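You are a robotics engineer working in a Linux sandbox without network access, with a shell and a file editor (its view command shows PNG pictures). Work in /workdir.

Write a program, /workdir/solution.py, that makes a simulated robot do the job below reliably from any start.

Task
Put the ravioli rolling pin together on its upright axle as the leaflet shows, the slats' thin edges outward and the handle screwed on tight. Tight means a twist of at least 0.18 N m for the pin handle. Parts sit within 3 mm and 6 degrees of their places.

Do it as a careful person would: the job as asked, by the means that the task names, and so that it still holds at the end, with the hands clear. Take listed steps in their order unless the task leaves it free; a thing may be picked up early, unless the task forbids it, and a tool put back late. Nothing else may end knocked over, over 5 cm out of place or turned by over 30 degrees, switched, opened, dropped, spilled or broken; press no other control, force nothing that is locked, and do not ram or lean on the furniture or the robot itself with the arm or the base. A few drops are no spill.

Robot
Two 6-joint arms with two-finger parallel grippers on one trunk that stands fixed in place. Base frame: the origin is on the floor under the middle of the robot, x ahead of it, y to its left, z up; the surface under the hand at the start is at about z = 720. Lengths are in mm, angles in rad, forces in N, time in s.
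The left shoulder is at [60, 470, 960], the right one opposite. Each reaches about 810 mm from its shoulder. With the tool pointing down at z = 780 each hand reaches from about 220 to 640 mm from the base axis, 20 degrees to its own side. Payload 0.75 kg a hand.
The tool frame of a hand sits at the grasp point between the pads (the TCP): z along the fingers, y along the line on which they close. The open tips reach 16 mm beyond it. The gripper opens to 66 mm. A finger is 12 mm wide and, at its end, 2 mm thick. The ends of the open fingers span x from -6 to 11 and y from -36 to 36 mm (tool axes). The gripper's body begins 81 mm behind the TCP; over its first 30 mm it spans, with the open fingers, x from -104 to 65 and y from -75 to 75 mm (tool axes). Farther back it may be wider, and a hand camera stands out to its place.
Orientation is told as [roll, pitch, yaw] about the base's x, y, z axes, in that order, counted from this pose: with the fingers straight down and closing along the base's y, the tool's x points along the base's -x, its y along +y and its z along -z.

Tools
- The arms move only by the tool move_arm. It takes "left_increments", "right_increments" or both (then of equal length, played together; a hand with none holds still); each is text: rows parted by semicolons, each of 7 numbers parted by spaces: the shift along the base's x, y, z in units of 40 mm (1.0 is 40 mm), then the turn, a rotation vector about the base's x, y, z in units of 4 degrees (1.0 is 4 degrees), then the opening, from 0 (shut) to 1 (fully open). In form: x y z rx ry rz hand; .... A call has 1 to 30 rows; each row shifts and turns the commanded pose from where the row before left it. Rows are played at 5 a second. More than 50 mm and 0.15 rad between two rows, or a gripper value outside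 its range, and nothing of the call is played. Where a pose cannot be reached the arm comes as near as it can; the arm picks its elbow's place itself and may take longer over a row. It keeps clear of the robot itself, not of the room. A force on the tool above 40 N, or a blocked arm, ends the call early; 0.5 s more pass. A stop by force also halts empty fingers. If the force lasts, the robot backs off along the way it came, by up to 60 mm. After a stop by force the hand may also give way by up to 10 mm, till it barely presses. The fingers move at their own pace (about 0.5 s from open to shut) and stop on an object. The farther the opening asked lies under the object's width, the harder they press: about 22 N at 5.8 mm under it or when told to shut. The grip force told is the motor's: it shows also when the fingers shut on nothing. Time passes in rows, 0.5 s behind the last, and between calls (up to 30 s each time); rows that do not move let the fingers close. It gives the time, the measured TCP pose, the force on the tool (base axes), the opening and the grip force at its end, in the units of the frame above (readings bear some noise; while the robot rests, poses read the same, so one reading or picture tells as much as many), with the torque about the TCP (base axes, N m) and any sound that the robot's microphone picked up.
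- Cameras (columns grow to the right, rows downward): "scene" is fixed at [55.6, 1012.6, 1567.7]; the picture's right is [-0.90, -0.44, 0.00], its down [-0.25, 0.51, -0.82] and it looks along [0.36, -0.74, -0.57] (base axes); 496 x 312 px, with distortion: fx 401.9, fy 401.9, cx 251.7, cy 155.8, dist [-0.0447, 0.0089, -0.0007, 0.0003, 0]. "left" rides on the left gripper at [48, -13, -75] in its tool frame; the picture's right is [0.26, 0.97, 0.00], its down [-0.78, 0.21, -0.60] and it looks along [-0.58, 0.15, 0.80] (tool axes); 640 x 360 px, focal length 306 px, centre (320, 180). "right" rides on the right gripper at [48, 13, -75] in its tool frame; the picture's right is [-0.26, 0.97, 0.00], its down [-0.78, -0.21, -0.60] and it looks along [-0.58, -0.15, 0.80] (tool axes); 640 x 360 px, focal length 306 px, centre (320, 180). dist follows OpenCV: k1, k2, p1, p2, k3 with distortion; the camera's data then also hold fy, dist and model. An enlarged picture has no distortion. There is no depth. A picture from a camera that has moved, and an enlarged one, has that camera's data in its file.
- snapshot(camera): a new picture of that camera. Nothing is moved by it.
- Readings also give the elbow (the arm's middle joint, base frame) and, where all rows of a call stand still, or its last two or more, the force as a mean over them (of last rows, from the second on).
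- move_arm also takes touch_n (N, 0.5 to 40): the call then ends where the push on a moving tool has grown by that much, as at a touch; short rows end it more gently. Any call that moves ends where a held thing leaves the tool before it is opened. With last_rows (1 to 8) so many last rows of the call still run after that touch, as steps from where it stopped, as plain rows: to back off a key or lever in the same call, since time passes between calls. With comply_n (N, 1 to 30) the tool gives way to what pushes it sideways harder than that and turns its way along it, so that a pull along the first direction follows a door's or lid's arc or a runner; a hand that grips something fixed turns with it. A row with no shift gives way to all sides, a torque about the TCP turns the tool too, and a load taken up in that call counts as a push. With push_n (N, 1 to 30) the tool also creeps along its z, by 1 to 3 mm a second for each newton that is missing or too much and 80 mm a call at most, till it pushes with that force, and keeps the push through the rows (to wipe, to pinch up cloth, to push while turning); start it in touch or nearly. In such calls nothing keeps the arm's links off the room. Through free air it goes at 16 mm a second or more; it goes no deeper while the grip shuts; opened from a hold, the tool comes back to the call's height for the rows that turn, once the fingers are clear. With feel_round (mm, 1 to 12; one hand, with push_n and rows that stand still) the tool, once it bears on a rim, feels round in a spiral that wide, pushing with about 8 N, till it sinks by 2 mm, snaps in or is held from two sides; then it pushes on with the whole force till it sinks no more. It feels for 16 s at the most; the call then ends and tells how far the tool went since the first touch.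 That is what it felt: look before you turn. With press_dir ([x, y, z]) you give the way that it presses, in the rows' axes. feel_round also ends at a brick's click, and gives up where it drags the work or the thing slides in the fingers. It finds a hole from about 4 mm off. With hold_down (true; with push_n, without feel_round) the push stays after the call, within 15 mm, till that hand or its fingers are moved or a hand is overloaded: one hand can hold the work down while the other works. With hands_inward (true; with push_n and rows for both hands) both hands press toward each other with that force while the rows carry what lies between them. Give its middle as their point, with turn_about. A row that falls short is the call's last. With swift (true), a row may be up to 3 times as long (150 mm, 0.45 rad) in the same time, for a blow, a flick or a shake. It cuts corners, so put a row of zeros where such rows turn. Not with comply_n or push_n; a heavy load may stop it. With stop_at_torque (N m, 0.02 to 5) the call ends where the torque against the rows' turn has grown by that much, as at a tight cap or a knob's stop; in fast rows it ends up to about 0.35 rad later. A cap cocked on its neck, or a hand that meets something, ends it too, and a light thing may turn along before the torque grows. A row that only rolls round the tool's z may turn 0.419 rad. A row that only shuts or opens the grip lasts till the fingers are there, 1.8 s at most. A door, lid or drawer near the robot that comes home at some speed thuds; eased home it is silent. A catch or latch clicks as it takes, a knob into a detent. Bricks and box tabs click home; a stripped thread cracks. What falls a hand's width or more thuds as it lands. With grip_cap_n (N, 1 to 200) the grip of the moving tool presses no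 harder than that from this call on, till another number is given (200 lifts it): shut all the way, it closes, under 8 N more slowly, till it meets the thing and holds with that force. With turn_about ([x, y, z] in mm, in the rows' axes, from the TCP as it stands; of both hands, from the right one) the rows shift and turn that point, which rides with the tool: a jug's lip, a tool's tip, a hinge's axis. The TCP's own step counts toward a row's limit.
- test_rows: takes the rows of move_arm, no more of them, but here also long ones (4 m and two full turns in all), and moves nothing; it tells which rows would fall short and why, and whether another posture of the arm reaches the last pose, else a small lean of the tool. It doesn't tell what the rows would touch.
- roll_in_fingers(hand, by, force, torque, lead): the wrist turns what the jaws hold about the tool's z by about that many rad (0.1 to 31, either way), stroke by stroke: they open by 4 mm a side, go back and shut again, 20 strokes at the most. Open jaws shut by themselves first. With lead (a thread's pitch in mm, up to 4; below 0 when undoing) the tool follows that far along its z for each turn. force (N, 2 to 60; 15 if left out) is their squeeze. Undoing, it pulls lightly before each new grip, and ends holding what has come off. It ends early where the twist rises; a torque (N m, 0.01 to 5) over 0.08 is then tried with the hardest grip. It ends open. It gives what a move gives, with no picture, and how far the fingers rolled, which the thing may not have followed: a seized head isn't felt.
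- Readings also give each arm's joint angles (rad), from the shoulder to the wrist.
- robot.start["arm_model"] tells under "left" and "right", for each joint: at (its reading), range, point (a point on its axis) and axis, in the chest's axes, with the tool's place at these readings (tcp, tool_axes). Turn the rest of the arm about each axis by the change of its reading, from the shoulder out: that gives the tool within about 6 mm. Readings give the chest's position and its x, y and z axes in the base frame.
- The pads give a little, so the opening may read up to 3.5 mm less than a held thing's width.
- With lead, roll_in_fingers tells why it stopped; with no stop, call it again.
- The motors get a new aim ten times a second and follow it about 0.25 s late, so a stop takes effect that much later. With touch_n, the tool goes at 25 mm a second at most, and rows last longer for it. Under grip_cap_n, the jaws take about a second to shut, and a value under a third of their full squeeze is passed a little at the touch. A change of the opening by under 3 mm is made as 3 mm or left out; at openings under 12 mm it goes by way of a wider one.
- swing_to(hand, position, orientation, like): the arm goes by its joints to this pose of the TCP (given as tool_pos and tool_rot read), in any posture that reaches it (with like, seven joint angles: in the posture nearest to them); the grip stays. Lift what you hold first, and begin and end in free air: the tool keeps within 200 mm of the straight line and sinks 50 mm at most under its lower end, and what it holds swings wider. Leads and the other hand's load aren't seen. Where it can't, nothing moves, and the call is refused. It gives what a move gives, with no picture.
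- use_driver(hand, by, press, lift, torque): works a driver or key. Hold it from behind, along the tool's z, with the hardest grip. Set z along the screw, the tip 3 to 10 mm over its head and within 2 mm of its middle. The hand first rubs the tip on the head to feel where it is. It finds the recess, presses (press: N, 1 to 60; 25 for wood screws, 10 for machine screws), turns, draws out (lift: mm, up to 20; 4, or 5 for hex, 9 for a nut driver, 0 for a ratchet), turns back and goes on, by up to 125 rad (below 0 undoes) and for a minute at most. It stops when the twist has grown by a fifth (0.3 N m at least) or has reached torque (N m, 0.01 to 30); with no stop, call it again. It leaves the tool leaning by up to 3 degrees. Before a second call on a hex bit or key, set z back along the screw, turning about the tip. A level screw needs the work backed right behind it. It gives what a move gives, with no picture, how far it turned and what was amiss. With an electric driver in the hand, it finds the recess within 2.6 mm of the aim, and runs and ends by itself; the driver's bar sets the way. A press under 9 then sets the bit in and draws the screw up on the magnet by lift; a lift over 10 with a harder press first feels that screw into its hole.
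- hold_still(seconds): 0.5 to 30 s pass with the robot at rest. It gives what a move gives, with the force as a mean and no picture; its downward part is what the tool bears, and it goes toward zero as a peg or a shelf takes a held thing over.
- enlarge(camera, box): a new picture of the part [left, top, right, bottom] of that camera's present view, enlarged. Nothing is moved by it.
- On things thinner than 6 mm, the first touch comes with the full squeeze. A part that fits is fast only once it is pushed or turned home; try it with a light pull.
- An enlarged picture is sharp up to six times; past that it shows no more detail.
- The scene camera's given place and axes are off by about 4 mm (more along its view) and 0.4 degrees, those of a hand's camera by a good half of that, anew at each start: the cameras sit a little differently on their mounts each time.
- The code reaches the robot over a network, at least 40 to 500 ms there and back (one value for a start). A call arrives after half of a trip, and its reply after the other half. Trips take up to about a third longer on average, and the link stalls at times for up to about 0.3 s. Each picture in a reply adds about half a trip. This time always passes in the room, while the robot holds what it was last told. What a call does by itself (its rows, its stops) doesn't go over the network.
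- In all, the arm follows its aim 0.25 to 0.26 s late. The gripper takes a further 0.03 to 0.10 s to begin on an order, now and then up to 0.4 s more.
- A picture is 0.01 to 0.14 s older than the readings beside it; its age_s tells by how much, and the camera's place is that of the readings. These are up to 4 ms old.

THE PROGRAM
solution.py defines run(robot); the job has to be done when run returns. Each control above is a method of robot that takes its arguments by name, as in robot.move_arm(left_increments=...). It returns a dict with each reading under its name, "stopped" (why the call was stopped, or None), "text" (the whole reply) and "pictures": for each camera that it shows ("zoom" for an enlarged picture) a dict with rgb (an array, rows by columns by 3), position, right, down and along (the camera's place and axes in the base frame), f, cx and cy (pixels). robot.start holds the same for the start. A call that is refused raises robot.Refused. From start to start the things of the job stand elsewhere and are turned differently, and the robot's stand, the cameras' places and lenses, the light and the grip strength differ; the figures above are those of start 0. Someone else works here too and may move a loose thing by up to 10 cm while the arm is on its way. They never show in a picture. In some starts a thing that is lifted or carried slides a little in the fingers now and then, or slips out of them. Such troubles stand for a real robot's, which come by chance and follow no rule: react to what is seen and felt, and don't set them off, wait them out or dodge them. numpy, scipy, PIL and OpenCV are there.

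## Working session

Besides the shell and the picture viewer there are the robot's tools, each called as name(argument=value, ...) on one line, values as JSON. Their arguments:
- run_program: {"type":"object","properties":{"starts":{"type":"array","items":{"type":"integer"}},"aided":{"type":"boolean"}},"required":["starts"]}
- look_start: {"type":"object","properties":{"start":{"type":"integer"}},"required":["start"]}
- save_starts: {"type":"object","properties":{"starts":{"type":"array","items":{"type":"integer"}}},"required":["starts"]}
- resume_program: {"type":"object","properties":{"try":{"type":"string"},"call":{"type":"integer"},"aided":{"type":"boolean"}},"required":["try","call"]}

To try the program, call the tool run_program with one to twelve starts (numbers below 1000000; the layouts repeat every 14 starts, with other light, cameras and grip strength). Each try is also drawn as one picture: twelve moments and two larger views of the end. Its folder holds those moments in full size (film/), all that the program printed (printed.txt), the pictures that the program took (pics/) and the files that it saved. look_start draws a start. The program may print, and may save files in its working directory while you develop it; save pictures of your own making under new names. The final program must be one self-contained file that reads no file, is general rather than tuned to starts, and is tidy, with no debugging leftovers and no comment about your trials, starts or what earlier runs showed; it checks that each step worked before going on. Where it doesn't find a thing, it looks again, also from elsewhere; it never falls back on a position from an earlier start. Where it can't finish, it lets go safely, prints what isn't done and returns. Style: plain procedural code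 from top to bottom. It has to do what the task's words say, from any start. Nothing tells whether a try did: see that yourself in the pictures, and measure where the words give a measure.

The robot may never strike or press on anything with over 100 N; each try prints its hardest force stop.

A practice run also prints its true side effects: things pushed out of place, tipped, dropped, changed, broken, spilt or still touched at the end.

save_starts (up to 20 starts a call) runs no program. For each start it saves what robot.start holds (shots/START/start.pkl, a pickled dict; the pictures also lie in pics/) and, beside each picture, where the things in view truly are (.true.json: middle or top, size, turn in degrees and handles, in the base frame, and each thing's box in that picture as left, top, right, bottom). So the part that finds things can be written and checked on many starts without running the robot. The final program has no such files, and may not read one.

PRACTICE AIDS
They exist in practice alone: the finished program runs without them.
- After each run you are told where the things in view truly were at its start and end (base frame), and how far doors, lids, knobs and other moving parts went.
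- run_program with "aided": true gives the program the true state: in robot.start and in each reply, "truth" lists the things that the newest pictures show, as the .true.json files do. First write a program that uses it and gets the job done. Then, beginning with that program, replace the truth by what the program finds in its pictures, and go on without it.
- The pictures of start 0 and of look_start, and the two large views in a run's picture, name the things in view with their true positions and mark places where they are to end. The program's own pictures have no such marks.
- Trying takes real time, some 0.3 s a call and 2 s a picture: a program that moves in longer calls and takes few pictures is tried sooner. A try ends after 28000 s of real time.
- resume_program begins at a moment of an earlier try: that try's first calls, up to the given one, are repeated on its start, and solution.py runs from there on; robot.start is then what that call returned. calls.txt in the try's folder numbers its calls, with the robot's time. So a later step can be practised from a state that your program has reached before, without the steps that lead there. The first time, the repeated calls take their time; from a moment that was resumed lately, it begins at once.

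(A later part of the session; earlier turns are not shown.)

```bash
cd /workdir && cat dev/p8_work.py | head -420
```

```text
# ---------------------------------------------------------------- planning grips

PAD = np.array([2.0, 0.0, 11.5])
FINGER_CORNERS = np.array([(x, y, 16) for x in (-1.8, 9) for y in (-33, 33)])
OPENINGS = {"disc": OPEN, "collar": OPEN, "sleeve": 52, "handle": 52, "slat": 34}
RELEASES = dict(OPENINGS, slat=22)
HALF_LENGTHS = {"disc": 4, "collar": 4, "sleeve": 20, "handle": 40, "slat": 76}
AXLE_TOP, SHAFT_TOP, STACK_TOP, NOTCH_RADIUS, THREAD = 270, 253.7, 248, 22.3, 7.3
HOVER = 50 * UP


def tool_for(point, azimuth, lean, camera_above):
    """The tool pose that has the pads at a point."""
    return pose(point, tool_axes(azimuth, lean, camera_above)) @ pose(-PAD)


def grips(thing):
    """Tool poses at which the jaws could take a thing from the table or the holder."""
    frame, kind = thing["frame"], thing["kind"]
    across, along = np.arctan2(frame[1, 1], frame[0, 1]), np.arctan2(frame[1, 2], frame[0, 2])
    if thing["state"] == "stored":
        holds, leans = [(carry(frame, [0, 0, 62]), across + side) for side in (0, np.pi)], (55, 62, 70, 78)
    elif abs(frame[2, 2]) > 0.7:
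        point = frame[:3, 3] + {"sleeve": 5, "handle": 8}.get(kind, 0) * UP
        holds = [(point, azimuth) for azimuth in np.radians(np.arange(0, 360, 7.5))]
        leans = {"sleeve": (45, 35, 20), "handle": (50, 60, 70)}.get(kind, (40, 30, 15))
    elif kind == "slat":
        holds, leans = [(carry(frame, [0, 0, -60]), along), (carry(frame, [0, 0, 60]), along + np.pi)], (10, 20, 30)
    else:
        holds = [(carry(frame, [0, 0, 8 * (kind == "handle")]), along + side) for side in (0, np.pi)]
        leans = (1, 10, 20, 30, 40)
    for (point, azimuth), lean, camera_above in itertools.product(holds, np.radians(leans), (True, False)):
        tool = tool_for(point, azimuth, lean, camera_above)
        yield shifted(tool, UP * max(0, TABLE + 1.2 - carry(tool, FINGER_CORNERS)[:, 2].min()))


def comfort(hand, path):
    """From 0 to 1: how well joint angles keep off their limits and off a straight wrist."""
    wrist = abs(path[:, 4])
    return np.clip(min(joint_room(hand, path).min() / 0.3, (wrist.min() - 0.12) / 0.3, (1.85 - wrist.max()) / 0.2), 0, 1)


def easiest_path(hand, tools):
    """The easiest joint angles along tool poses, with their comfort."""
    best = (0, None)
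    for joints in postures(hand, tools[0]):
        if joint_room(hand, joints) > 0.05:
            path = follow(hand, joints, tools)
            if len(path) == len(tools) and comfort(hand, path) > best[0]:
                best = (comfort(hand, path), path)
    return best


def way_down(hand, tool, height, count):
    return easiest_path(hand, [shifted(tool, lift * UP) for lift in np.linspace(height, 0, count)])


def lift_for(thing):
    """How far a thing must rise to be free of the holder, the axle or the table."""
    if thing["state"] == "stored":
        return 170
    place = carry(inverse(axle_pose()), thing_pose(thing)[:3, 3])
    return max(50, (np.hypot(*place[:2]) < 40) * (AXLE_TOP + 20 + HALF_LENGTHS[thing["kind"]] - place[2]))


def rate_approach(hand, thing, tool, lift):
    """How good a way from above to a tool pose at a thing is (0 for none), and the joint angles above."""
    ease, path = way_down(hand, tool, lift, int(lift / 12))
    if ease == 0:
        return 0, None
    room = clearance(hand, path, OPENINGS[thing["kind"]], [thing])
    spare = clearance(hand, path, OPENINGS[thing["kind"]] + 12, [thing]).min()
    return (room.min() > 0.3 and room[0] > 12) * (ease + 0.5 * (spare > 0.3)), path[0]


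def free_notches():
    """The turns about the axle of the notches that hold no slat yet."""
    taken = [slat["seat"][:3, 0] for slat in things_of("slat", "placed")]
    return [yaw for yaw in np.arange(4) * np.pi / 2 if all(turn(2, yaw)[:, 0] @ side < 0.5 for side in taken)]


def flips(kind):
    """The turns end for end after which a part looks the same."""
    return [np.eye(3)] + [turn(0, np.pi)] * (kind != "handle")


def seats(kind, height):
    """All poses in the axle's axes at which a part is in its place."""
    yaws = free_notches() if kind == "slat" else np.radians(np.arange(0, 360, 90 if kind == "disc" else 7.5))
    place = [NOTCH_RADIUS * (kind == "slat"), 0, height]
    return [pose(axes=turn(2, yaw)) @ pose(place, flip) for yaw in yaws for flip in flips(kind)]


def rate_seat(hand, thing, seat, held, known):
    """How good the way down the axle is for a part held like that: rating, joint angles above, and drop left."""
    tool = axle_pose() @ seat @ inverse(held)
    key = tuple(np.round(np.r_[tool[:3, :3].ravel() * 25, tool[2, 3] / 30]))
    if key not in known:
        known[key] = (0, None, 0)
        lift = AXLE_TOP + 20 + HALF_LENGTHS[thing["kind"]] - seat[2, 3]
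        ease, path = way_down(hand, tool, lift, 12) if tool[2, 2] < 0.4 else (0, None)
        if ease > 0:
            room = np.minimum.accumulate(clearance(hand, path, RELEASES[thing["kind"]], [thing]))
            drop = lift * min(1, (room < 1).sum() / 11)
            if drop < max(lift - 70, 1):
                known[key] = (ease + 0.6 * (tool[2, 0] > 0) + 0.5 * (1 - drop / 150) + 0.01 * min(room[-1], 15), path[0], drop)
    return known[key]


def best_seat(hand, thing, height, held, known):
    options = [(*rate_seat(hand, thing, seat, held, known), seat) for seat in seats(thing["kind"], height)]
    return max(options, key=lambda option: option[0])


def plan_pick(hand, thing, height=None):
    """The best grip on a thing, for its place at a height of the axle if given: rating, grip, joint angles above."""
    best, known = (0, None, None), {}
    for tool in grips(thing):
        rating, joints = rate_approach(hand, thing, tool, lift_for(thing))
        if rating > 0 and height is None:
            rating += 0.5 * (tool[2, 0] > 0) - 0.3 * tool[2, 2]
        elif rating > 0:
            placing = best_seat(hand, thing, height, inverse(tool) @ thing["frame"], known)[0]
            rating = (placing > 0) * (rating + 1.5 * placing)
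        if rating > best[0]:
            best = (rating, inverse(thing["frame"]) @ tool, joints)
    return best


# ---------------------------------------------------------------- picking up and putting down


def shut(robot, hand, width, what):
    set_fingers(robot, hand, 0)
    set_fingers(robot, hand, 0)
    say("gap", what, ARMS[hand]["gap"], robot.last[hand + "_grasp_force"])
    if not -5.5 < ARMS[hand]["gap"] - width < 2.5:
        set_fingers(robot, hand, min(width + 24, OPEN))
        raise Trouble("the fingers did not get hold of the %s" % what)


def grasp(robot, hand, thing):
    """Shut the fingers on a thing, which centres it between them."""
    shut(robot, hand, WIDTHS[thing["kind"]], thing["kind"])
    held = inverse(tool_pose(hand)) @ thing_pose(thing)
    held[1, 3] -= carry(held, [0, 0, (inverse(held) @ np.r_[PAD, 1])[2]])[1]
    put(thing, tool_pose(hand) @ held, doubts(1.0, 0.04), hand)
    thing["state"] = "held"


def see_load(robot, thing, eye, point=None, radius=None):
    """Find how a thing lies in the fingers, also after a slide."""
    point = thing_pose(thing)[:3, 3] if point is None else point
    view = take_picture(robot, eye, point, radius or max(HALF_LENGTHS[thing["kind"]] + 8, 34))
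    pivot = inverse(thing["frame"]) @ pose(PAD)
    for shift, angle in ((0.2, 0.006), (2, 0.06), (6, 0.2)):
        loosen(thing, adjoint(pivot) @ doubts(shift, angle) @ adjoint(pivot).T)
        if observe(eye, view, thing):
            return view
    raise Trouble("the %s is not to be seen in the fingers" % thing["kind"])


def give_up_place(thing):
    """A thing is not where it was: forget it, and for a slat in the holder all of the holder."""
    for gone in things_of("holder") + things_of("slat", "stored") if thing["state"] == "stored" else [thing]:
        forget(gone)
    raise Trouble("the %s is not where it was" % thing["kind"])


def pick(robot, hand, thing, grip, above):
    lift, stored = lift_for(thing), thing["state"] == "stored"
    travel(robot, hand, above)
    set_fingers(robot, hand, OPEN)
    if lift > 50:
        glide(robot, hand, shifted(thing["frame"] @ grip, HOVER))
    look(robot, hand)
    if thing["missed"]:
        glide(robot, hand, shifted(thing["frame"] @ grip, lift * UP))
        give_up_place(thing)
    if OPENINGS[thing["kind"]] < OPEN:
        set_fingers(robot, hand, OPENINGS[thing["kind"]])
    for height in (16, 2):
        settle(robot, hand, shifted(thing["frame"] @ grip, height * UP), 2, PAD)
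        if look_closely(robot, hand, carry(thing["frame"] @ grip, PAD), 36, [thing]) == [False]:
            glide(robot, hand, shifted(tool_pose(hand), lift * UP))
            give_up_place(thing)
    settle(robot, hand, thing["frame"] @ grip, 1.0, PAD)
    try:
        grasp(robot, hand, thing)
    finally:
        glide(robot, hand, shifted(tool_pose(hand), lift * UP), 6)
    if stored:
        holder = things_of("holder")[0]
        jostle([holder] + things_of("slat", "stored"), holder["frame"], table_doubt(holder["frame"], 2, 0.03))


def back_off(robot, hand, distance=55):
    """Draw the fingers back and up, by the freest straight way."""
    tool, options = tool_pose(hand), []
    level = unit(tool[:3, 2] * [1, 1, 0])
    for direction in (-tool[:3, 2], unit(UP - level), UP, -level, unit(0.4 * UP - level)):
        tools = straight(tool, shifted(tool, distance * direction), 8)
        path = follow(hand, true_joints(hand), tools)
        if len(path) == len(tools):
            options.append((np.minimum(clearance(hand, path), 20).sum(), tools))
    if options:
        trace(robot, hand, max(options, key=lambda option: option[0])[1])


def put_down(robot, hand, thing):
    """Set a held thing on a free spot of the table that both arms reach."""
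    see_load(robot, thing, hand)
    _, height, axes, _ = min((rest for rest in RESTS if rest[0] == thing["kind"]),
                             key=lambda rest: abs(abs(rest[2][2, 2]) - abs(thing_pose(thing)[2, 2])))
    options = []
    for x, y in DICE.uniform([300, -120], [470, 200], (60, 2)):
        room = min(np.hypot(*(thing_pose(other)[:2, 3] - [x, y])) - 45 * (other["state"] != "loose") for other in THINGS if other is not thing)
        options.append((min(room, 110) - 0.2 * np.hypot(x - 380, y - 60), x, y))
    for _, x, y in sorted(options, reverse=True):
        frames = [pose([x, y, TABLE + height], turn(2, yaw) @ axes @ flip)
                  for yaw in np.radians(np.arange(0, 360, 15)) for flip in flips(thing["kind"])]
        rating, above, frame = max(((*rate_approach(hand, thing, shifted(frame @ inverse(thing["frame"]), UP), 50), frame) for frame in frames),
                                   key=lambda option: option[0])
        if rating > 0.8:
            break
    else:
        raise Trouble("no free spot for the %s" % thing["kind"])
    travel(robot, hand, above)
    look(robot, hand)
    see_load(robot, thing, hand)
    glide(robot, hand, shifted(frame @ inverse(thing["frame"]), 6 * UP))
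    glide(robot, hand, shifted(frame @ inverse(thing["frame"]), -4 * UP), 4)
    say("touch", thing_pose(thing)[2, 3] - frame[2, 3])
    frame[:2, 3] = thing_pose(thing)[:2, 3]
    relax(robot, hand)
    put(thing, frame, table_doubt(frame, 2, 0.05))
    thing["state"] = "loose"
    set_fingers(robot, hand, OPENINGS[thing["kind"]])
    glide(robot, hand, shifted(tool_pose(hand), HOVER))
    look(robot, hand)


def fetch(robot, kind, height):
    """Get a part of this kind into the left hand, held so that it can go to its place."""
    if load_of("left"):
        return load_of("left")
    for _ in range(6):
        if LOST or not things_of(kind, "loose", "stored"):
            survey(robot)
        park(robot, "right")
        if kind == "slat":
            read_holder(robot)
        loose = things_of(kind, "loose", "stored")
        if not loose:
            raise Trouble("no %s is to be found" % kind)
        (rating, grip, above), thing = max(((plan_pick("left", thing, height), thing) for thing in loose), key=lambda option: option[0][0])
        say("direct", kind, float(rating), thing["frame"][:3, 3])
        if rating > 0:
            pick(robot, "left", thing, grip, above)
            return thing
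        (rating, grip, above), hand, thing = max(((plan_pick(hand, thing), hand, thing) for thing in loose for hand in HANDS),
                                                 key=lambda option: option[0][0])
        if rating == 0:
            raise Trouble("no hand can reach the %s" % kind)
        park(robot, other_hand(hand))
        pick(robot, hand, thing, grip, above)
        put_down(robot, hand, thing)
        park(robot, hand)
    raise Trouble("the %s can't be taken as needed" % kind)


# ---------------------------------------------------------------- putting parts on the axle


def top_part():
    """The uppermost disc or collar on the axle."""
    return max(things_of("disc", "placed") + things_of("collar", "placed"), key=lambda thing: thing["seat"][2, 3])


def lower_end(thing):
    """The middle of a held part's lower end, in the tool's axes."""
    return carry(thing["frame"], [0, 0, -HALF_LENGTHS[thing["kind"]] * np.sign(thing["seat"][2, 2])])


def tool_at(thing, level):
    """The tool pose that holds a part in line with its seat, its lower end at a level of the axle."""
    guide = top_part()["frame"] @ inverse(top_part()["seat"]) if thing["kind"] == "slat" else axle_pose()
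    lift = level + HALF_LENGTHS[thing["kind"]] - thing["seat"][2, 3]
    return guide @ shifted(thing["seat"], lift * UP) @ inverse(thing["frame"])


def level_of(thing):
    return carry(inverse(axle_pose()) @ tool_pose("left"), lower_end(thing))[2]


def bring_over(robot, thing, height):
    """Choose a held part's seat and bring it over the axle; gives the level down to which the fingers can go with it."""
    rating, above, drop, thing["seat"] = best_seat("left", thing, height, thing["frame"], {})
    say("seat", float(rating), float(drop), above)
    if rating == 0:
        raise Trouble("the %s lies wrong in the fingers" % thing["kind"])
    over = tool_at(thing, AXLE_TOP + 18)
    travel(robot, "left", nearest_posture("left", shifted(over, -45 * unit(over[:3, 2] * [1, 1, 0])), above))
    look_closely(robot, "left", carry(axle_pose(), [0, 0, 240]), 45, things_of("axle"))
    return height - HALF_LENGTHS[thing["kind"]] + drop


def line_up(robot, thing, level, headings):
    """Hold a part's lower end in line at a level, as the left camera sees it, or the right one from these headings."""
    for number in range(5):
        settle(robot, "left", tool_at(thing, level), 1.2 if number else 2.5, lower_end(thing), 0.3)
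        if headings:
            point = carry(tool_at(thing, level), lower_end(thing))
            if number < len(headings):
                go_to_see(robot, "right", point, 160, headings[number], 1.15, 35)
            view = see_load(robot, thing, "right", point + 12 * UP, 42)
            observe("right", view, top_part())
        else:
            observe("left", see_load(robot, thing, "left"), things_of("axle")[0])
        if number + 1 >= len(headings) and distance_to("left", tool_at(thing, level), lower_end(thing), 0.3) < 2:
            break


def dip(robot, thing, mouth, level):
    """Lower a part's end from just over the level of a mouth to a level in it; tells whether it went in."""
    settle(robot, "left", tool_at(thing, mouth + 3), 0.9, lower_end(thing), 0.3)
    inch(robot, "left", tool_at(thing, level - 2), lower_end(thing), 0.5, 6)
    pin_moved(0.03)
    say("dip", mouth, level, level_of(thing), misses("left", tool_at(thing, level), lower_end(thing), 1)[0], robot.last["left_force"])
    return level_of(thing) < level + 4


def lower(robot, thing, level):
    """Slide a part down to a level; tells whether it got there."""
    glide(robot, "left", tool_at(thing, level - 3), 5)
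    say("lower", level, level_of(thing), misses("left", tool_at(thing, level), lower_end(thing), 1)[0], robot.last["left_force"])
    return level_of(thing) < level + 6


def note_seated(thing, lift=0.0):
    """Put a part on the map at its seat, or so far over it; it counts as missed till a picture shows it."""
    put(thing, axle_pose() @ shifted(thing["seat"], lift * UP), doubts([0.3, 0.3, 0.5], [0.01, 0.01, 0.02]),
        follows=thing_motion(things_of("axle")[0]))
    thing.update(state="placed", missed=1)


def leave_in_seat(robot, thing, lift=0.0):
    relax(robot, "left")
    note_seated(thing, lift)
    set_fingers(robot, "left", RELEASES[thing["kind"]])
    pin_moved(0.05)


def thread_on(robot, thing, height):
    """Lower a held disc, sleeve or collar down the axle to its height."""
    see_load(robot, thing, "left")
    lowest = bring_over(robot, thing, height)
    for _ in range(4):
        glide(robot, "left", tool_at(thing, AXLE_TOP + 10))
        line_up(robot, thing, AXLE_TOP + 3, [])
        if dip(robot, thing, SHAFT_TOP, max(SHAFT_TOP - 10, lowest)) and lower(robot, thing, lowest):
            leave_in_seat(robot, thing)
            back_off(robot, "left")
            look(robot, "left")
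            return
    raise Trouble("the %s won't go down the axle" % thing["kind"])


def press_home(robot, slat):
    """Push a slat down with the shut fingers, till they meet the top disc."""
    edge = np.array([-4.0, 0.0, 10.0])
    top = carry(axle_pose(), [*slat["seat"][:2, 3], STACK_TOP])
    flush = pose(top, tool_pose("left")[:3, :3]) @ pose(-edge * [np.sign(tool_pose("left")[2, 0]), 1, 1])
    glide(robot, "left", shifted(tool_pose("left"), 30 * UP))
    set_fingers(robot, "left", 0)
    glide(robot, "left", shifted(flush, -3 * UP), 6)
    proud = (tool_pose("left") - flush)[2, 3]
    say("pressed", proud, robot.last["left_force"])
    glide(robot, "left", shifted(tool_pose("left"), HOVER))
    pin_moved(0.05)
    return proud < 4.5


def slide_in(robot, slat, height):
    """Slide a held slat down a free row of notches."""
    lowest = bring_over(robot, slat, height)
    headings = [0.1, 1.4]
    go_to_see(robot, "right", carry(axle_pose(), [0, 0, 290]), 200, headings[0], 1.2, 40)
    look(robot, "right")
    for _ in range(6):
        glide(robot, "left", tool_at(slat, AXLE_TOP + 10))
        line_up(robot, slat, STACK_TOP + 6, headings)
        if dip(robot, slat, STACK_TOP, STACK_TOP - 9) and lower(robot, slat, lowest):
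            leave_in_seat(robot, slat)
            if press_home(robot, slat):
                look(robot, "right")
            return
        headings.reverse()
    raise Trouble("the slat won't go into its notch")


def stand_on_stud(robot, handle, height):
    """Lower the held handle over the stud, till it stands on the thread."""
    see_load(robot, handle, "left")
    bring_over(robot, handle, height)
    headings = [0.1, 1.4]
    for _ in range(5):
        glide(robot, "left", tool_at(handle, AXLE_TOP + 10))
        line_up(robot, handle, AXLE_TOP + 4, headings)
        if dip(robot, handle, AXLE_TOP, AXLE_TOP - 6):
            leave_in_seat(robot, handle, THREAD)
            back_off(robot, "left")
            look(robot, "right")
            return
        headings.reverse()
    raise Trouble("the handle won't go over the stud")
```

```bash
cd /workdir && cat dev/p8_work.py | tail -n +420; cat dev/p9_run.py
```

```text
def search_axle(robot, thing):
    """Look along the axle for a part that was let go or lost there. Where it hangs over its seat, it is loose again."""
    kind, seat, options = thing["kind"], thing["seat"], []
    forget(thing)
    lifts = np.arange(0, AXLE_TOP + HALF_LENGTHS[kind] - seat[2, 3] + 1, 5) if kind != "handle" else [THREAD]
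    for hand, heading in (("left", -0.5), ("right", 0.5)):
        park(robot, other_hand(hand))
        go_to_see(robot, hand, carry(axle_pose(), [0, 0, seat[2, 3] / 2 + 140]), 250, heading, 1.1, 60)
        view = look(robot, hand)
        colour, blockers = wood_masks(hand, view)[kind in DARK], blockers_for(hand)
        for lift in lifts:
            guess = seen_from(hand, {"hand": None, "frame": axle_pose() @ shifted(seat, lift * UP)})[0]
            fit = fit_shape(view, SHAPES[kind], guess, doubts([1.5, 1.5, 2.5], [0.03, 0.03, 0.05 if kind == "slat" else 0.2]), blockers)
            if fit and fit["share"] > 0.62 and colour[silhouette(view, SHAPES[kind], fit["frame"])].mean() > 0.6:
                options.append((fit["share"], camera_pose(hand) @ fit["frame"]))
        if options:
            break
    else:
        raise Trouble("the %s is not on the axle" % kind)
    frame = max(options, key=lambda option: option[0])[1]
    lift = carry(inverse(axle_pose()), frame[:3, 3])[2] - seat[2, 3]
    say("search_axle", kind, lift, [round(option[0], 2) for option in options])
    if lift > lifts[0] + 3.5:
        put(thing, frame, doubts(1.5, 0.04))
        thing["state"] = "loose"
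        raise Trouble("the %s hangs over its place" % kind)
    note_seated(thing, lifts[0])


# ---------------------------------------------------------------- turning about the axle

FLANGE_GRIP, STUD_GRIP, HANDLE_GRIP = 94, 263, 305
STROKE, PITCH, TIGHT = 1.6, 1.25, 0.18


def sweep(start, angle, sink=0.0):
    """Tool poses that go from start round the axle."""
    shares = np.linspace(0, 1, int(abs(angle) / 0.125) + 2)
    return [axle_pose() @ pose(-sink * share * UP, turn(2, angle * share)) @ inverse(axle_pose()) @ start for share in shares]


def plan_sweep(hand, level, angle, opening, cameras):
    """The best grip round the pin at a level for a turn by an angle: its rating, the tool's pose and the joint angles behind it."""
    best, point = (0, None, None), carry(axle_pose(), [0, 0, level])
    facing = np.arctan2(*(point - ARMS[hand]["shoulder"])[1::-1])
    pin = things_of("axle") + [part for part in things_of(None, "placed")
                               if abs(part["seat"][2, 3] - level) < HALF_LENGTHS[part["kind"]] + 20]
    for aside, lean, camera_above in itertools.product(np.radians(np.arange(-60, 61, 10)), np.radians([45, 55, 65, 75, 85]), cameras):
        start = tool_for(point, facing + aside - angle / 2, lean, camera_above)
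        ease, path = easiest_path(hand, [nudge(start, [0, 0, -back, 0, 0, 0]) for back in (70, 45, 20)] + sweep(start, angle))
        rating = ease and ease - 0.03 * abs(np.diff(path, axis=0)).sum()
        if rating > best[0] and clearance(hand, path, opening, pin).min() > 10:
            best = (rating, start, path[0])
    if best[0] == 0:
        raise Trouble("the %s hand can't get at the pin" % hand)
    return best[1:]


def reach_round(robot, hand, level, angle, opening, cameras):
    """Put a hand's open fingers round the pin at a level, ready for a turn by an angle; gives the tool's pose."""
    start, behind = plan_sweep(hand, level, angle, opening, cameras)
    travel(robot, hand, behind)
    set_fingers(robot, hand, opening)
    before = axle_pose()
    for back in (35, 0):
        look(robot, hand)
        start, before = shifted(start, carry(axle_pose(), [0, 0, level]) - carry(before, [0, 0, level])), axle_pose()
        settle(robot, hand, nudge(start, [0, 0, -back, 0, 0, 0]), 1.5, PAD)
    return start


def let_go(robot, hand, opening):
    """Open the fingers that hold the pin and draw them straight back."""
    relax(robot, hand)
    set_fingers(robot, hand, opening)
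    glide(robot, hand, nudge(tool_pose(hand), [0, 0, -60, 0, 0, 0]))


def turn_with(robot, hand, start, angle):
    """Take the gripped pin round by an angle."""
    before = tool_pose(hand)
    trace(robot, hand, sweep(start, angle))
    pin_moved(0.05, Rotation.from_matrix(tool_pose(hand)[:3, :3] @ before[:3, :3].T).as_rotvec()[2])


def turn_pin(robot, angle):
    """Turn the pin by its stud, stroke by stroke."""
    strokes = int(abs(angle) / 0.9) + 1
    park(robot, "right")
    start = reach_round(robot, "left", STUD_GRIP, angle / strokes, 40, [True])
    for stroke in range(strokes):
        if stroke:
            set_fingers(robot, "left", 40)
            trace(robot, "left", sweep(start, angle / strokes)[::-1])
            settle(robot, "left", start, 2, PAD)
        shut(robot, "left", 7.5, "stud")
        turn_with(robot, "left", start, angle / strokes)
    let_go(robot, "left", 40)
    if not all(look_closely(robot, "left", carry(axle_pose(), [0, 0, 250]), 40, [top_part()])):
        pin_moved(0.3)
        look_closely(robot, "left", carry(axle_pose(), [0, 0, 250]), 40, [top_part()])
        raise Trouble("the pin did not turn as it should")


def pin_yaw():
    return np.arctan2(axle_pose()[1, 0], axle_pose()[0, 0])


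def turn_to(yaw):
    """The shortest turn that gives the pin a yaw."""
    return (yaw - pin_yaw() + np.pi) % (2 * np.pi) - np.pi


def face_pin(robot, yaws):
    """Turn the pin to about the handiest of these yaws."""
    for _ in range(5):
        angle = min((turn_to(yaw) for yaw in yaws), key=lambda angle: abs(angle - 0.3))
        if abs(angle) < 0.25:
            return
        turn_pin(robot, np.clip(angle, -1.75, 1.75))
    raise Trouble("the pin won't turn")


# ---------------------------------------------------------------- screwing the handle on


def hold_pin(robot, yaw):
    """Take the pin by its flange with the right hand, and hold it at a yaw."""
    look(robot, "right")
    angle = np.clip(turn_to(yaw), -0.5, 0.5)
    start = reach_round(robot, "right", FLANGE_GRIP, angle, OPEN, [True, False])
    shut(robot, "right", WIDTHS["disc"], "pin")
    turn_with(robot, "right", start, np.clip(turn_to(yaw), angle - 0.1, angle + 0.1))
    jostle(things_of("axle") + things_of(None, "placed"), axle_pose(), doubts(0.2, [0.008, 0.008, 0.01]))


def stroke(robot, start, opening):
    """Go back round the handle from start with open fingers, then clockwise with this opening, pressing down lightly.

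    Gives the torque about the axle at the end, as the mean of what the two arms read.
    """
    take_command(robot, "left")
    back = sweep(start, STROKE)[1:]
    path = follow("left", true_joints("left"), back + sweep(back[-1], -STROKE, 3)[1:])
    if len(path) < 2 * len(back):
        raise Trouble("the left arm can't get round the handle")
    back, forth = np.split(commands_along("left", path), 2)
    openings = [OPENINGS["handle"]] * (len(back) + 2) + [opening] * (len(forth) + 1)
    play(robot, "left", np.vstack([ARMS["left"]["command"], back, back[-1], back[-1], forth]), openings)
    left, right = [arm["torque"][2] + np.cross((tool_pose(hand) - axle_pose())[:3, 3] / 1000, arm["force"])[2]
                   for hand, arm in ARMS.items()]
    say("stroke", opening, ARMS["left"]["gap"], float(left), float(right), offset(start, tool_pose("left"))[:3])
    return (left - right) / 2


def handle_lift():
    handle = things_of("handle", "placed")[0]
    return (inverse(top_part()["frame"] @ inverse(top_part()["seat"])) @ handle["frame"] - handle["seat"])[2, 3]


def screw_on(robot, yaw):
    """Hold the pin at a yaw and turn the handle till it is down and the fingers slip on it; gives the twist.

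    Strokes with open fingers tell how much of the torque is the arms' own friction.
    """
    handle = things_of("handle", "placed")[0]
    needed, twists = max(0, handle_lift()) / PITCH * 2 * np.pi / STROKE, []
    hold_pin(robot, yaw)
    start = nudge(reach_round(robot, "left", HANDLE_GRIP, STROKE, OPENINGS["handle"], [False]), [0, 0, 4, 0, 0, 0])
    friction = np.mean([stroke(robot, start, OPENINGS["handle"]) for _ in range(2)])
    while len(twists) < 4 or len(twists) < needed + 12 and (len(twists) < needed or np.sort(twists[-4:])[-3:].mean() < TIGHT):
        twists.append(stroke(robot, start, 0) - friction)
        if not -7 < ARMS["left"]["gap"] - WIDTHS["handle"] < 2.5:
            raise Trouble("the fingers lost the handle")
        if handle_lift() > 0:
            handle["frame"] = shifted(handle["frame"], -PITCH * STROKE / (2 * np.pi) * UP)
    say("twists", needed, (100 * np.array(twists)).round())
    let_go(robot, "left", OPENINGS["handle"])
    let_go(robot, "right", OPEN)
    pin_moved(0.05)
    go_to_see(robot, "right", carry(axle_pose(), [0, 0, 262]), 170, 0.7, 1.2, 35)
    loosen(handle, doubts([0.2, 0.2, 2.5], 0.005))
    look(robot, "right")
    seen = look_closely(robot, "right", carry(axle_pose(), [0, 0, 268]), 40, [top_part(), handle])
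    say("handle lift", seen, handle_lift(), against_truth())
    twist = np.sort(twists[-4:])[-3:].mean()
    if not seen[1] or handle_lift() > 2 or twist < TIGHT:
        raise Trouble("the handle does not get down and tight")
    return twist


# ---------------------------------------------------------------- the job

PARTS = [("disc", 100), ("sleeve", 124), ("disc", 148), ("sleeve", 172), ("disc", 196), ("sleeve", 220), ("disc", 244),
         ("slat", 172), ("slat", 172), ("slat", 172), ("slat", 172), ("collar", 252), ("handle", 296)]
NOTCH_BEARING = np.radians(190)


def get_ready(robot):
    """Find the cameras' mounts and all things; gives the yaw at which the axle stands."""
    for hand in HANDS:
        view = take_picture(robot, hand)
        observe_fingers(hand, view)
        observe_all(hand, view)
        discover(hand, view)
    for hand in HANDS:
        park(robot, hand)
    survey(robot, 6)
    say(missing_kinds(), against_truth())
    if not things_of("axle") or not things_of("holder"):
        raise Trouble("the axle or the slat holder is not to be found")
    park(robot, "right")
    go_to_see(robot, "left", carry(axle_pose(), [0, 0, 230]), 150, -0.5, 0.8)
    look(robot, "left")
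    look_closely(robot, "left", carry(axle_pose(), [0, 0, 230]), 45, things_of("axle"))
    say("home", np.degrees(pin_yaw()))
    mark("surveyed")
    return pin_yaw()


def get_clear(robot, hand):
    """Bring a hand into free air: lift what it carries, or else open it and draw it back."""
    if load_of(hand):
        set_fingers(robot, hand, 0)
        glide(robot, hand, shifted(tool_pose(hand), (lift_for(load_of(hand)) - 15) * UP))
    elif clearance(hand, true_joints(hand)) < 15:
        relax(robot, hand)
        set_fingers(robot, hand, min(ARMS[hand]["gap"] + 16, OPEN))
        back_off(robot, hand)


def fit_part(robot, kind, height, home):
    """Fetch a part, put it in its place and see that it is there."""
    if not load_of("left") and kind in ("slat", "collar"):
        face_pin(robot, [NOTCH_BEARING - yaw for yaw in free_notches()] or [home])
    thing = fetch(robot, kind, height)
    try:
        {"slat": slide_in, "handle": stand_on_stud}.get(kind, thread_on)(robot, thing, height)
    except Trouble as trouble:
        say("TROUBLE at the axle", trouble)
        if thing["state"] == "held" or "seat" not in thing:
            raise
        get_clear(robot, "left")
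    if thing["state"] == "lost" or thing["missed"]:
        search_axle(robot, thing)
    say(against_truth())
    mark("part%d" % len(things_of(None, "placed")))


def persist(robot, step, *arguments):
    """Do a step. After a trouble, get the hands clear and begin it anew, every other time with a new grip."""
    for attempt in range(9):
        try:
            for hand in HANDS * (attempt > 0):
                get_clear(robot, hand)
                if load_of(hand) and (hand == "right" or attempt % 2 == 0):
                    put_down(robot, hand, load_of(hand))
            return step(robot, *arguments)
        except Trouble as trouble:
            say("TROUBLE", trouble)
            last = trouble
    raise last


def withdraw(robot):
    """Leave both hands empty and clear of everything."""
    for hand in HANDS:
        if load_of(hand):
            put_down(robot, hand, load_of(hand))
        get_clear(robot, hand)
    for hand in HANDS:
        park(robot, hand)


def run(robot):
    set_up_arms(robot.start)
    try:
        home = persist(robot, get_ready)
        for kind, height in PARTS:
            persist(robot, fit_part, kind, height, home)
        print("The pin is together; its handle is tight at %.2f N m." % persist(robot, screw_on, home))
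    except Trouble as trouble:
        left_over = [kind for kind, _ in PARTS[len(things_of(None, "placed")):]]
        print("Not done: %s, because %s." % (", ".join(left_over + ["tightening the handle"]), trouble))
    try:
        persist(robot, withdraw)
    except Trouble as trouble:
        print("The hands are not clear: %s." % trouble)
```

```bash
cd /workdir && cat dev/p6_move.py dev/p7_look.py
```

```text
# ---------------------------------------------------------------- moving the arms

LOAD_BALLS = {
    "disc": np.c_[circle(24, 12), np.zeros(12), np.full(12, 6)],
    "collar": np.c_[circle(24, 12), np.zeros(12), np.full(12, 6)],
    "sleeve": np.array([(0, 0, z, 16) for z in (-8, 8)], float),
    "handle": np.array([(0, 0, z, 16) for z in (-28, -10, 10, 28)], float),
    "slat": np.array([(0, 0, z, 9) for z in range(-70, 71, 14)], float),
}
WIDTHS = {"disc": 58, "collar": 58, "sleeve": 28, "handle": 26, "slat": 14}
JOINT_SCATTER = np.array([1.3, 1.8, 3.5, 4, 3.5, 4]) * 1e-3


class Trouble(Exception):
    """A step did not go as it should."""


def other_hand(hand):
    return HANDS[1 - HANDS.index(hand)]


def load_of(hand):
    return next((thing for thing in THINGS if thing["hand"] == hand), None)


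def clearance(hand, joints, gap=None, ignore=(), loaded=False):
    """How far a hand, its arm and, if loaded, what it holds keep from everything, at true joint angles."""
    balls, load, other = hand_balls(ARMS[hand]["gap"] if gap is None else gap), load_of(hand), other_hand(hand)
    if loaded and load:
        riding = LOAD_BALLS[load["kind"]]
        balls = np.vstack([balls, np.c_[carry(load["frame"], riding[:, :3]), riding[:, 3]]])
    centres, radii = arm_balls(hand, joints, balls)
    distance = room_distance(centres)
    for thing in THINGS:
        if thing is not load and not any(thing is spared for spared in ignore):
            inside = carry(inverse(thing_pose(thing)), centres)
            distance = np.minimum.reduce([distance] + [block_distance(inside, block) - 2 for block in BLOCKS[thing["kind"]]])
    theirs, sizes = arm_balls(other, true_joints(other), hand_balls(ARMS[other]["gap"]))
    squares = (centres ** 2).sum(axis=-1)[..., None] + (theirs ** 2).sum(axis=-1) - 2 * centres @ theirs.T
    distance = np.minimum(distance, (np.sqrt(np.maximum(squares, 0)) - sizes).min(axis=-1) - 15)
    slack = np.where(radii > 10, 4, 0)
    return (distance - radii - slack).min(axis=-1)


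def leads(hand, joints):
    """How far the command must lie from these joint angles to move each joint down (row 0) or up (row 1).

    Gravity makes the soft joints sag, and friction holds them until the command is some way ahead.
    """
    heights = forward(hand, np.vstack([joints, joints + 1e-4 * np.eye(6)]))[0][:, 2] @ [0, 0, -110, 1]
    levers = (heights[1:] - heights[0]) / 1e-4
    sag = levers * np.array([0, 4.6, 2.6, 10, 7, 0]) * 1e-5
    play = np.array([5.5, 1, 6, 4, 3, 4]) * 1e-3 + abs(levers) * np.array([0, 2.2, 0, 0, 0, 0]) * 1e-5
    return np.array([sag - play, sag + play]) + ARMS[hand]["learnt"]


def commands_along(hand, path):
    """Commands that take the joints along a path of true angles."""
    arm, commands = ARMS[hand], []
    place, went = arm["joints"], np.zeros(6)
    lead = np.zeros(6) if arm["command"] is None else arm["command"] - place
    for joints in np.asarray(path) - joint_errors(hand):
        moving = abs(joints - place) > 4e-4
        went = np.where(moving, np.sign(joints - place), went)
        lead = np.where(moving, np.where(went > 0, *leads(hand, joints)[::-1]), lead)
        place = np.where(moving, joints, place)
        commands.append(place + lead)
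    return np.array(commands)


def finish_move(reply, hand, command):
    """Take in a move's reply, and see that it ran to its end and that the hand still has its load."""
    arm, load = ARMS[hand], load_of(hand)
    take_in(reply)
    arm["command"] = None if reply["stopped"] else command
    if load and arm["gap"] < 0.45 * WIDTHS[load["kind"]]:
        forget(load)
        raise Trouble("the %s slipped out of the fingers" % load["kind"])
    if reply["stopped"]:
        raise Trouble("the %s arm was stopped: %s" % (hand, reply["stopped"]))


def swing(robot, hand, joints):
    """Go to true joint angles by the joints; in two halves where the robot finds no way."""
    command = commands_along(hand, [joints])[0]
    tool = forward(hand, command)[0]
    try:
        reply = robot.swing_to(hand=hand, position=tool[:3, 3].tolist(), like=np.insert(command, 2, 0).tolist(),
                               orientation=Rotation.from_matrix(tool[:3, :3] @ TOOL_DOWN).as_euler("xyz").tolist())
    except robot.Refused as refusal:
        if abs(joints - true_joints(hand)).max() < 0.1:
            raise Trouble("the %s arm can't go on: %s" % (hand, refusal))
        swing(robot, hand, (joints + true_joints(hand)) / 2)
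        return swing(robot, hand, joints)
    finish_move(reply, hand, command)


def plan_path(hand, goal):
    """Joint angles to pass on a free way to the goal, or None."""
    start = true_joints(hand)
    margin = min(20, clearance(hand, np.array([start, goal]), loaded=True).min() - 3)

    def free(first, last):
        path = np.linspace(first, last, int(abs((last - first) * [1, 1, 1, 0.5, 0.5, 0.3]).max() / 0.025) + 3)
        return all(clearance(hand, part, loaded=True).min() > margin for part in (path[1::6], path))

    if free(start, goal):
        return [goal]
    spread = DICE.uniform(0.05, 0.6, (600, 1))
    vias = start + (goal - start) * DICE.uniform(-0.2, 1.2, (600, 1)).clip(0, 1)
    vias += spread * (DICE.normal(size=(600, 6)) * [0.4, 0.4, 0.5, 0.6, 0.6, 0.6] - [0, 0.8, 0, 0, 0, 0])
    vias = vias[(joint_room(hand, vias) > 0.05) & (abs(vias[:, 4]) < 1.7) & (clearance(hand, vias, loaded=True) > margin + 10)]
    reached, reaching = [], []
    for via in vias[np.argsort(np.linalg.norm(vias - start, axis=1) + np.linalg.norm(vias - goal, axis=1))][:200]:
        reached, reaching = reached + [via] * free(start, via), reaching + [via] * free(via, goal)
        pairs = [(via, last) for last in reaching[:-6:-1] if reached and reached[-1] is via]
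        pairs += [(first, via) for first in reached[:-6:-1] if reaching and reaching[-1] is via]
        for first, last in pairs:
            if free(first, last):
                return [first] + [last] * (last is not first) + [goal]
    return None


def travel(robot, hand, goal):
    """Go to true joint angles on a way that keeps clear of everything."""
    path = plan_path(hand, goal)
    if path is None:
        raise Trouble("no free way for the %s arm" % hand)
    for joints in path:
        start = true_joints(hand)
        for share in np.linspace(0, 1, int(abs(joints - start).max() / 0.9) + 2)[1:]:
            swing(robot, hand, start + share * (joints - start))


def follow(hand, joints, tools):
    """The joint angles along tool poses, going on from these, as far as the arm can follow."""
    path = []
    for tool in tools:
        ahead = nearest_posture(hand, tool, joints)
        if ahead is None or joint_room(hand, ahead) < 0.03 or abs(ahead - joints).max() > 0.5:
            break
        joints = ahead
        path.append(joints)
    return np.array(path).reshape(-1, 6)


def straight(start, goal, step):
    """Tool poses on a straight line, at most a step apart."""
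    way = offset(start, goal)
    count = int(max(np.linalg.norm(way[:3]), 250 * np.linalg.norm(way[3:])) / step) + 1
    return [nudge(start, share * way) for share in np.r_[0.3 / count, np.linspace(0, 1, count + 1)[1:]]]


def steps_between(hand, commands):
    """The tool's shifts and turns (base axes) from each command to the next."""
    tools = forward(hand, commands)[0]
    turns = Rotation.from_matrix(tools[1:, :3, :3] @ tools[:-1, :3, :3].transpose(0, 2, 1)).as_rotvec()
    return np.diff(tools[:, :3, 3], axis=0), turns


def play(robot, hand, commands, openings=None):
    """Send joint commands as rows, split where they are too long; the fingers' opening stays unless it is given for each."""
    arm = ARMS[hand]
    way = np.vstack([arm["command"], commands])
    shifts, turns = steps_between(hand, way)
    counts = np.maximum(np.linalg.norm(shifts, axis=1) / 40, np.linalg.norm(turns, axis=1) / 0.14).astype(int) + 1
    commands = np.vstack([np.linspace(last, ahead, count + 1)[1:] for last, ahead, count in zip(way, way[1:], counts)])
    openings = np.repeat(np.broadcast_to(arm["opening"] if openings is None else openings, len(counts)), counts)
    for first in range(0, len(commands), 30):
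        batch = slice(first, first + 30)
        shifts, turns = steps_between(hand, np.vstack([arm["command"], commands[batch]]))
        rows = np.c_[shifts / 40, np.degrees(turns) / 4, openings[batch] / OPEN]
        try:
            reply = robot.move_arm(**{hand + "_increments": "; ".join(" ".join("%.5f" % value for value in row) for row in rows)})
        except robot.Refused as refusal:
            raise Trouble("the %s arm can't go on: %s" % (hand, refusal))
        arm["opening"] = openings[batch][-1]
        finish_move(reply, hand, commands[batch][-1])


def take_command(robot, hand):
    """After a stop the commanded pose is not known: set it anew."""
    if ARMS[hand]["command"] is None:
        swing(robot, hand, true_joints(hand))


def trace(robot, hand, tools):
    """Lead the tool through true poses."""
    take_command(robot, hand)
    path = follow(hand, true_joints(hand), tools)
    if len(path) < len(tools):
        raise Trouble("the %s arm can't reach" % hand)
    commands = commands_along(hand, path)
    play(robot, hand, np.vstack([commands, commands[-1]]))


def glide(robot, hand, goal, step=10):
    trace(robot, hand, straight(tool_pose(hand), goal, step))


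def misses(hand, goal, point, upward):
    """How far a point of the tool is from its goal, and how each joint moves it.

    Height counts by the share upward, and a turn over a lever of 30 mm.
    """
    tool, weights = tool_pose(hand), np.array([1, 1, upward, 30, 30, 30])
    place = carry(tool, point)
    miss = np.r_[carry(goal, point) - place, Rotation.from_matrix(goal[:3, :3] @ tool[:3, :3].T).as_rotvec()]
    return miss * weights, adjoint(shifted(tool, -place)) @ joint_slopes(hand, true_joints(hand)) * weights[:, None]


def distance_to(hand, goal, point, upward):
    return np.linalg.norm(misses(hand, goal, point, upward)[0])


def inch(robot, hand, goal, point, upward, rows=2):
    """A small move by as few joints as pays, for each joint that moves stops a little off.

    Gives each joint's way and how far it fell short.
    """
    take_command(robot, hand)
    arm, options = ARMS[hand], []
    miss, slopes = misses(hand, goal, point, upward)
    for used in list(itertools.product((0, 1), repeat=6))[1:]:
        part = slopes * used
        step = np.linalg.solve(part.T @ part + 15 ** 2 * np.eye(6), part.T @ miss)
        options.append((((miss - part @ step) ** 2).sum() + 0.6 * ((part * JOINT_SCATTER) ** 2).sum(), step))
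    step = min(options, key=lambda option: option[0])[1]
    target = arm["joints"] + step
    down, up = leads(hand, target)
    creeping = np.arange(6) < 2
    resting = np.where(creeping, target + (down + up) / 2, arm["command"])
    pushing = np.where(step == 0, resting, target + np.where(step > 0, up, down))
    ramp = pushing - np.linspace(1, 0, rows + 1)[1:, None] * step
    play(robot, hand, np.vstack([ramp, pushing, np.where(creeping, resting, pushing)]))
    return np.sign(step), target - arm["joints"]


def settle(robot, hand, goal, within, point, upward=1.0):
    """Bring a point of the tool to its goal in free air; what each move misses teaches the joints' leads."""
    arm = ARMS[hand]
    if distance_to(hand, goal, point, 1) > 8:
        glide(robot, hand, goal)
    for _ in range(10):
        if distance_to(hand, goal, point, upward) < within:
            break
        way, short = inch(robot, hand, goal, point, upward)
        shares = np.where([way < 0, way > 0], 0.6, 0.2) * abs(way)
        arm["learnt"] = np.clip(0.93 * arm["learnt"] + shares * short, -0.009, 0.009)


def set_fingers(robot, hand, opening):
    take_command(robot, hand)
    play(robot, hand, np.tile(ARMS[hand]["command"], (2, 1)), opening)


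def relax(robot, hand):
    """Stop pressing: command the place where the arm is."""
    take_command(robot, hand)
    joints = ARMS[hand]["joints"]
    play(robot, hand, np.tile(joints + leads(hand, joints).mean(axis=0), (2, 1)))

# ---------------------------------------------------------------- finding the parts

PARKED = np.array([0.0, -0.5, 1.5, 0.0, 1.4, 0.0])
SURVEY = [("left", (480, 200), -0.5), ("right", (480, -120), 0.5), ("left", (420, 420), 0.2), ("right", (400, -260), -0.2),
          ("left", (380, 120), -1.2), ("right", (400, 0), 1.2), ("left", (620, 330), 0.0), ("right", (620, -150), 0.3),
          ("left", (300, 330), 2.5), ("right", (300, -150), -2.5), ("left", (640, 120), -0.6), ("left", (560, 540), 0.5),
          ("right", (580, -400), -0.3), ("left", (300, 560), 1.5), ("right", (300, -480), -1.5), ("right", (660, 40), 0.9)]


def park(robot, hand):
    if abs(true_joints(hand) - PARKED).max() > 0.1:
        travel(robot, hand, PARKED)


def sight_is_free(eye, point, spare=25):
    ray = point + np.linspace(spare, np.linalg.norm(eye - point), 25)[:, None] * unit(eye - point)
    return all(block_distance(carry(inverse(thing_pose(thing)), ray), block).min() > 3
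               for thing in THINGS for block in BLOCKS[thing["kind"]])


def go_to_see(robot, hand, point, distance, heading, tilt, spare=25):
    """Bring a hand's camera to look at a point, as nearly as can be toward a heading, tilted from straight down."""
    options, mount = [], inverse(camera_in_tool(hand))
    wanted = tool_axes(heading, tilt, False)[:, 2]
    for spread in np.linspace(0, 0.7, 250):
        along = unit(wanted + spread * DICE.normal(size=3))
        axes = tool_axes(np.arctan2(along[1], along[0]), np.arccos(-along[2]), False) @ turn(2, DICE.uniform(-np.pi, np.pi))
        eye = point - distance * (1 + 0.4 * abs(spread * DICE.normal())) * along
        for joints in postures(hand, pose(eye, axes) @ mount):
            if joint_room(hand, joints) > 0.1 and 0.2 < abs(joints[4]) < 1.7:
                cost = 5 * np.linalg.norm(along - wanted) + 2 * np.linalg.norm(eye - point) / distance
                options.append((cost + 0.25 * np.linalg.norm(joints - true_joints(hand)), joints, eye))
    for _, joints, eye in sorted(options, key=lambda option: option[0]):
        if clearance(hand, joints, loaded=True) > 30 and sight_is_free(eye, point, spare):
            return travel(robot, hand, joints)
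    raise Trouble("the %s camera can't get a view" % hand)


def look(robot, hand):
    """Check all things in a hand camera's view, give up those that are gone, and find those not known."""
    view = take_picture(robot, hand)
    observe_all(hand, view)
    for thing in [thing for thing in THINGS if thing["missed"] > 1 and thing["state"] == "loose"]:
        forget(thing)
    discover(hand, view)
    return view


def look_closely(robot, hand, point, radius, things):
    """Fit some things to an enlarged picture of a ball round a point; tells of each whether it was found."""
    view = take_picture(robot, hand, point, radius)
    return [observe(hand, view, thing) for thing in things]


def find_facing(view, slat):
    """Tell from a close view of a slat's top which way its thin edge faces. False where no slat is there."""
    guess, slopes = seen_from("left", slat)
    spread, blockers = slopes @ FILTER["cov"] @ slopes.T + doubts(0.15, 0.004), blockers_for("left", slat)
    fits = []
    for quarter in range(4):
        spin = pose(axes=turn(2, quarter * np.pi / 2))
        fit = fit_shape(view, SHAPES["slat"], guess @ spin, adjoint(inverse(spin)) @ spread @ adjoint(inverse(spin)).T, blockers)
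        fits.append((fit["share"] if fit else 0, quarter))
    fits.sort(reverse=True)
    say("facing", np.round(np.array(fits) * 100))
    if fits[0][0] > 0.55 and fits[0][0] > 1.15 * fits[1][0]:
        jostle([slat], slat["frame"], doubts(0, 0), fits[0][1] * np.pi / 2)
        slat["facing"] = observe("left", view, slat)
    return slat["facing"]


def read_holder(robot):
    """Find out which of the holder's sockets hold a slat, and how each faces."""
    for heading in (-1.2, -0.3, -2.0):
        unknown = [slat for slat in things_of("slat", "stored") if not slat["facing"]]
        if not unknown:
            break
        holder = things_of("holder")[0]
        go_to_see(robot, "left", carry(holder["frame"], [0, 0, 160]), 160, heading, 0.3, 60)
        look(robot, "left")
        for slat in unknown:
            find_facing(take_picture(robot, "left", carry(slat["frame"], [0, 0, 73]), 15), slat)
    for slat in [slat for slat in things_of("slat", "stored") if not slat["facing"]]:
        forget(slat)


def missing_kinds():
    return [kind for kind, count in WANTED.items() if len(things_of(kind)) < count]


def survey(robot, least=0):
    """Look over the table until everything is found: where things were lost, then from at least so many other places."""
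    near = [(HANDS[int(place[1] < 0)], place, heading) for heading in (0.0, 1.0, -1.0) for place in LOST]
    for number, (hand, place, heading) in enumerate(near + SURVEY):
        if number >= least and not missing_kinds():
            break
        if ARMS[hand]["opening"] < OPEN and not load_of(hand):
            set_fingers(robot, hand, OPEN)
        if not load_of(other_hand(hand)) and np.hypot(*(tool_pose(other_hand(hand))[:2, 3] - place)) < 350:
            park(robot, other_hand(hand))
        try:
            go_to_see(robot, hand, np.r_[place, TABLE + 30], 380 if number < 6 else 300, heading, 0.45, 150)
        except Trouble:
            continue
        look(robot, hand)
    LOST.clear()
```

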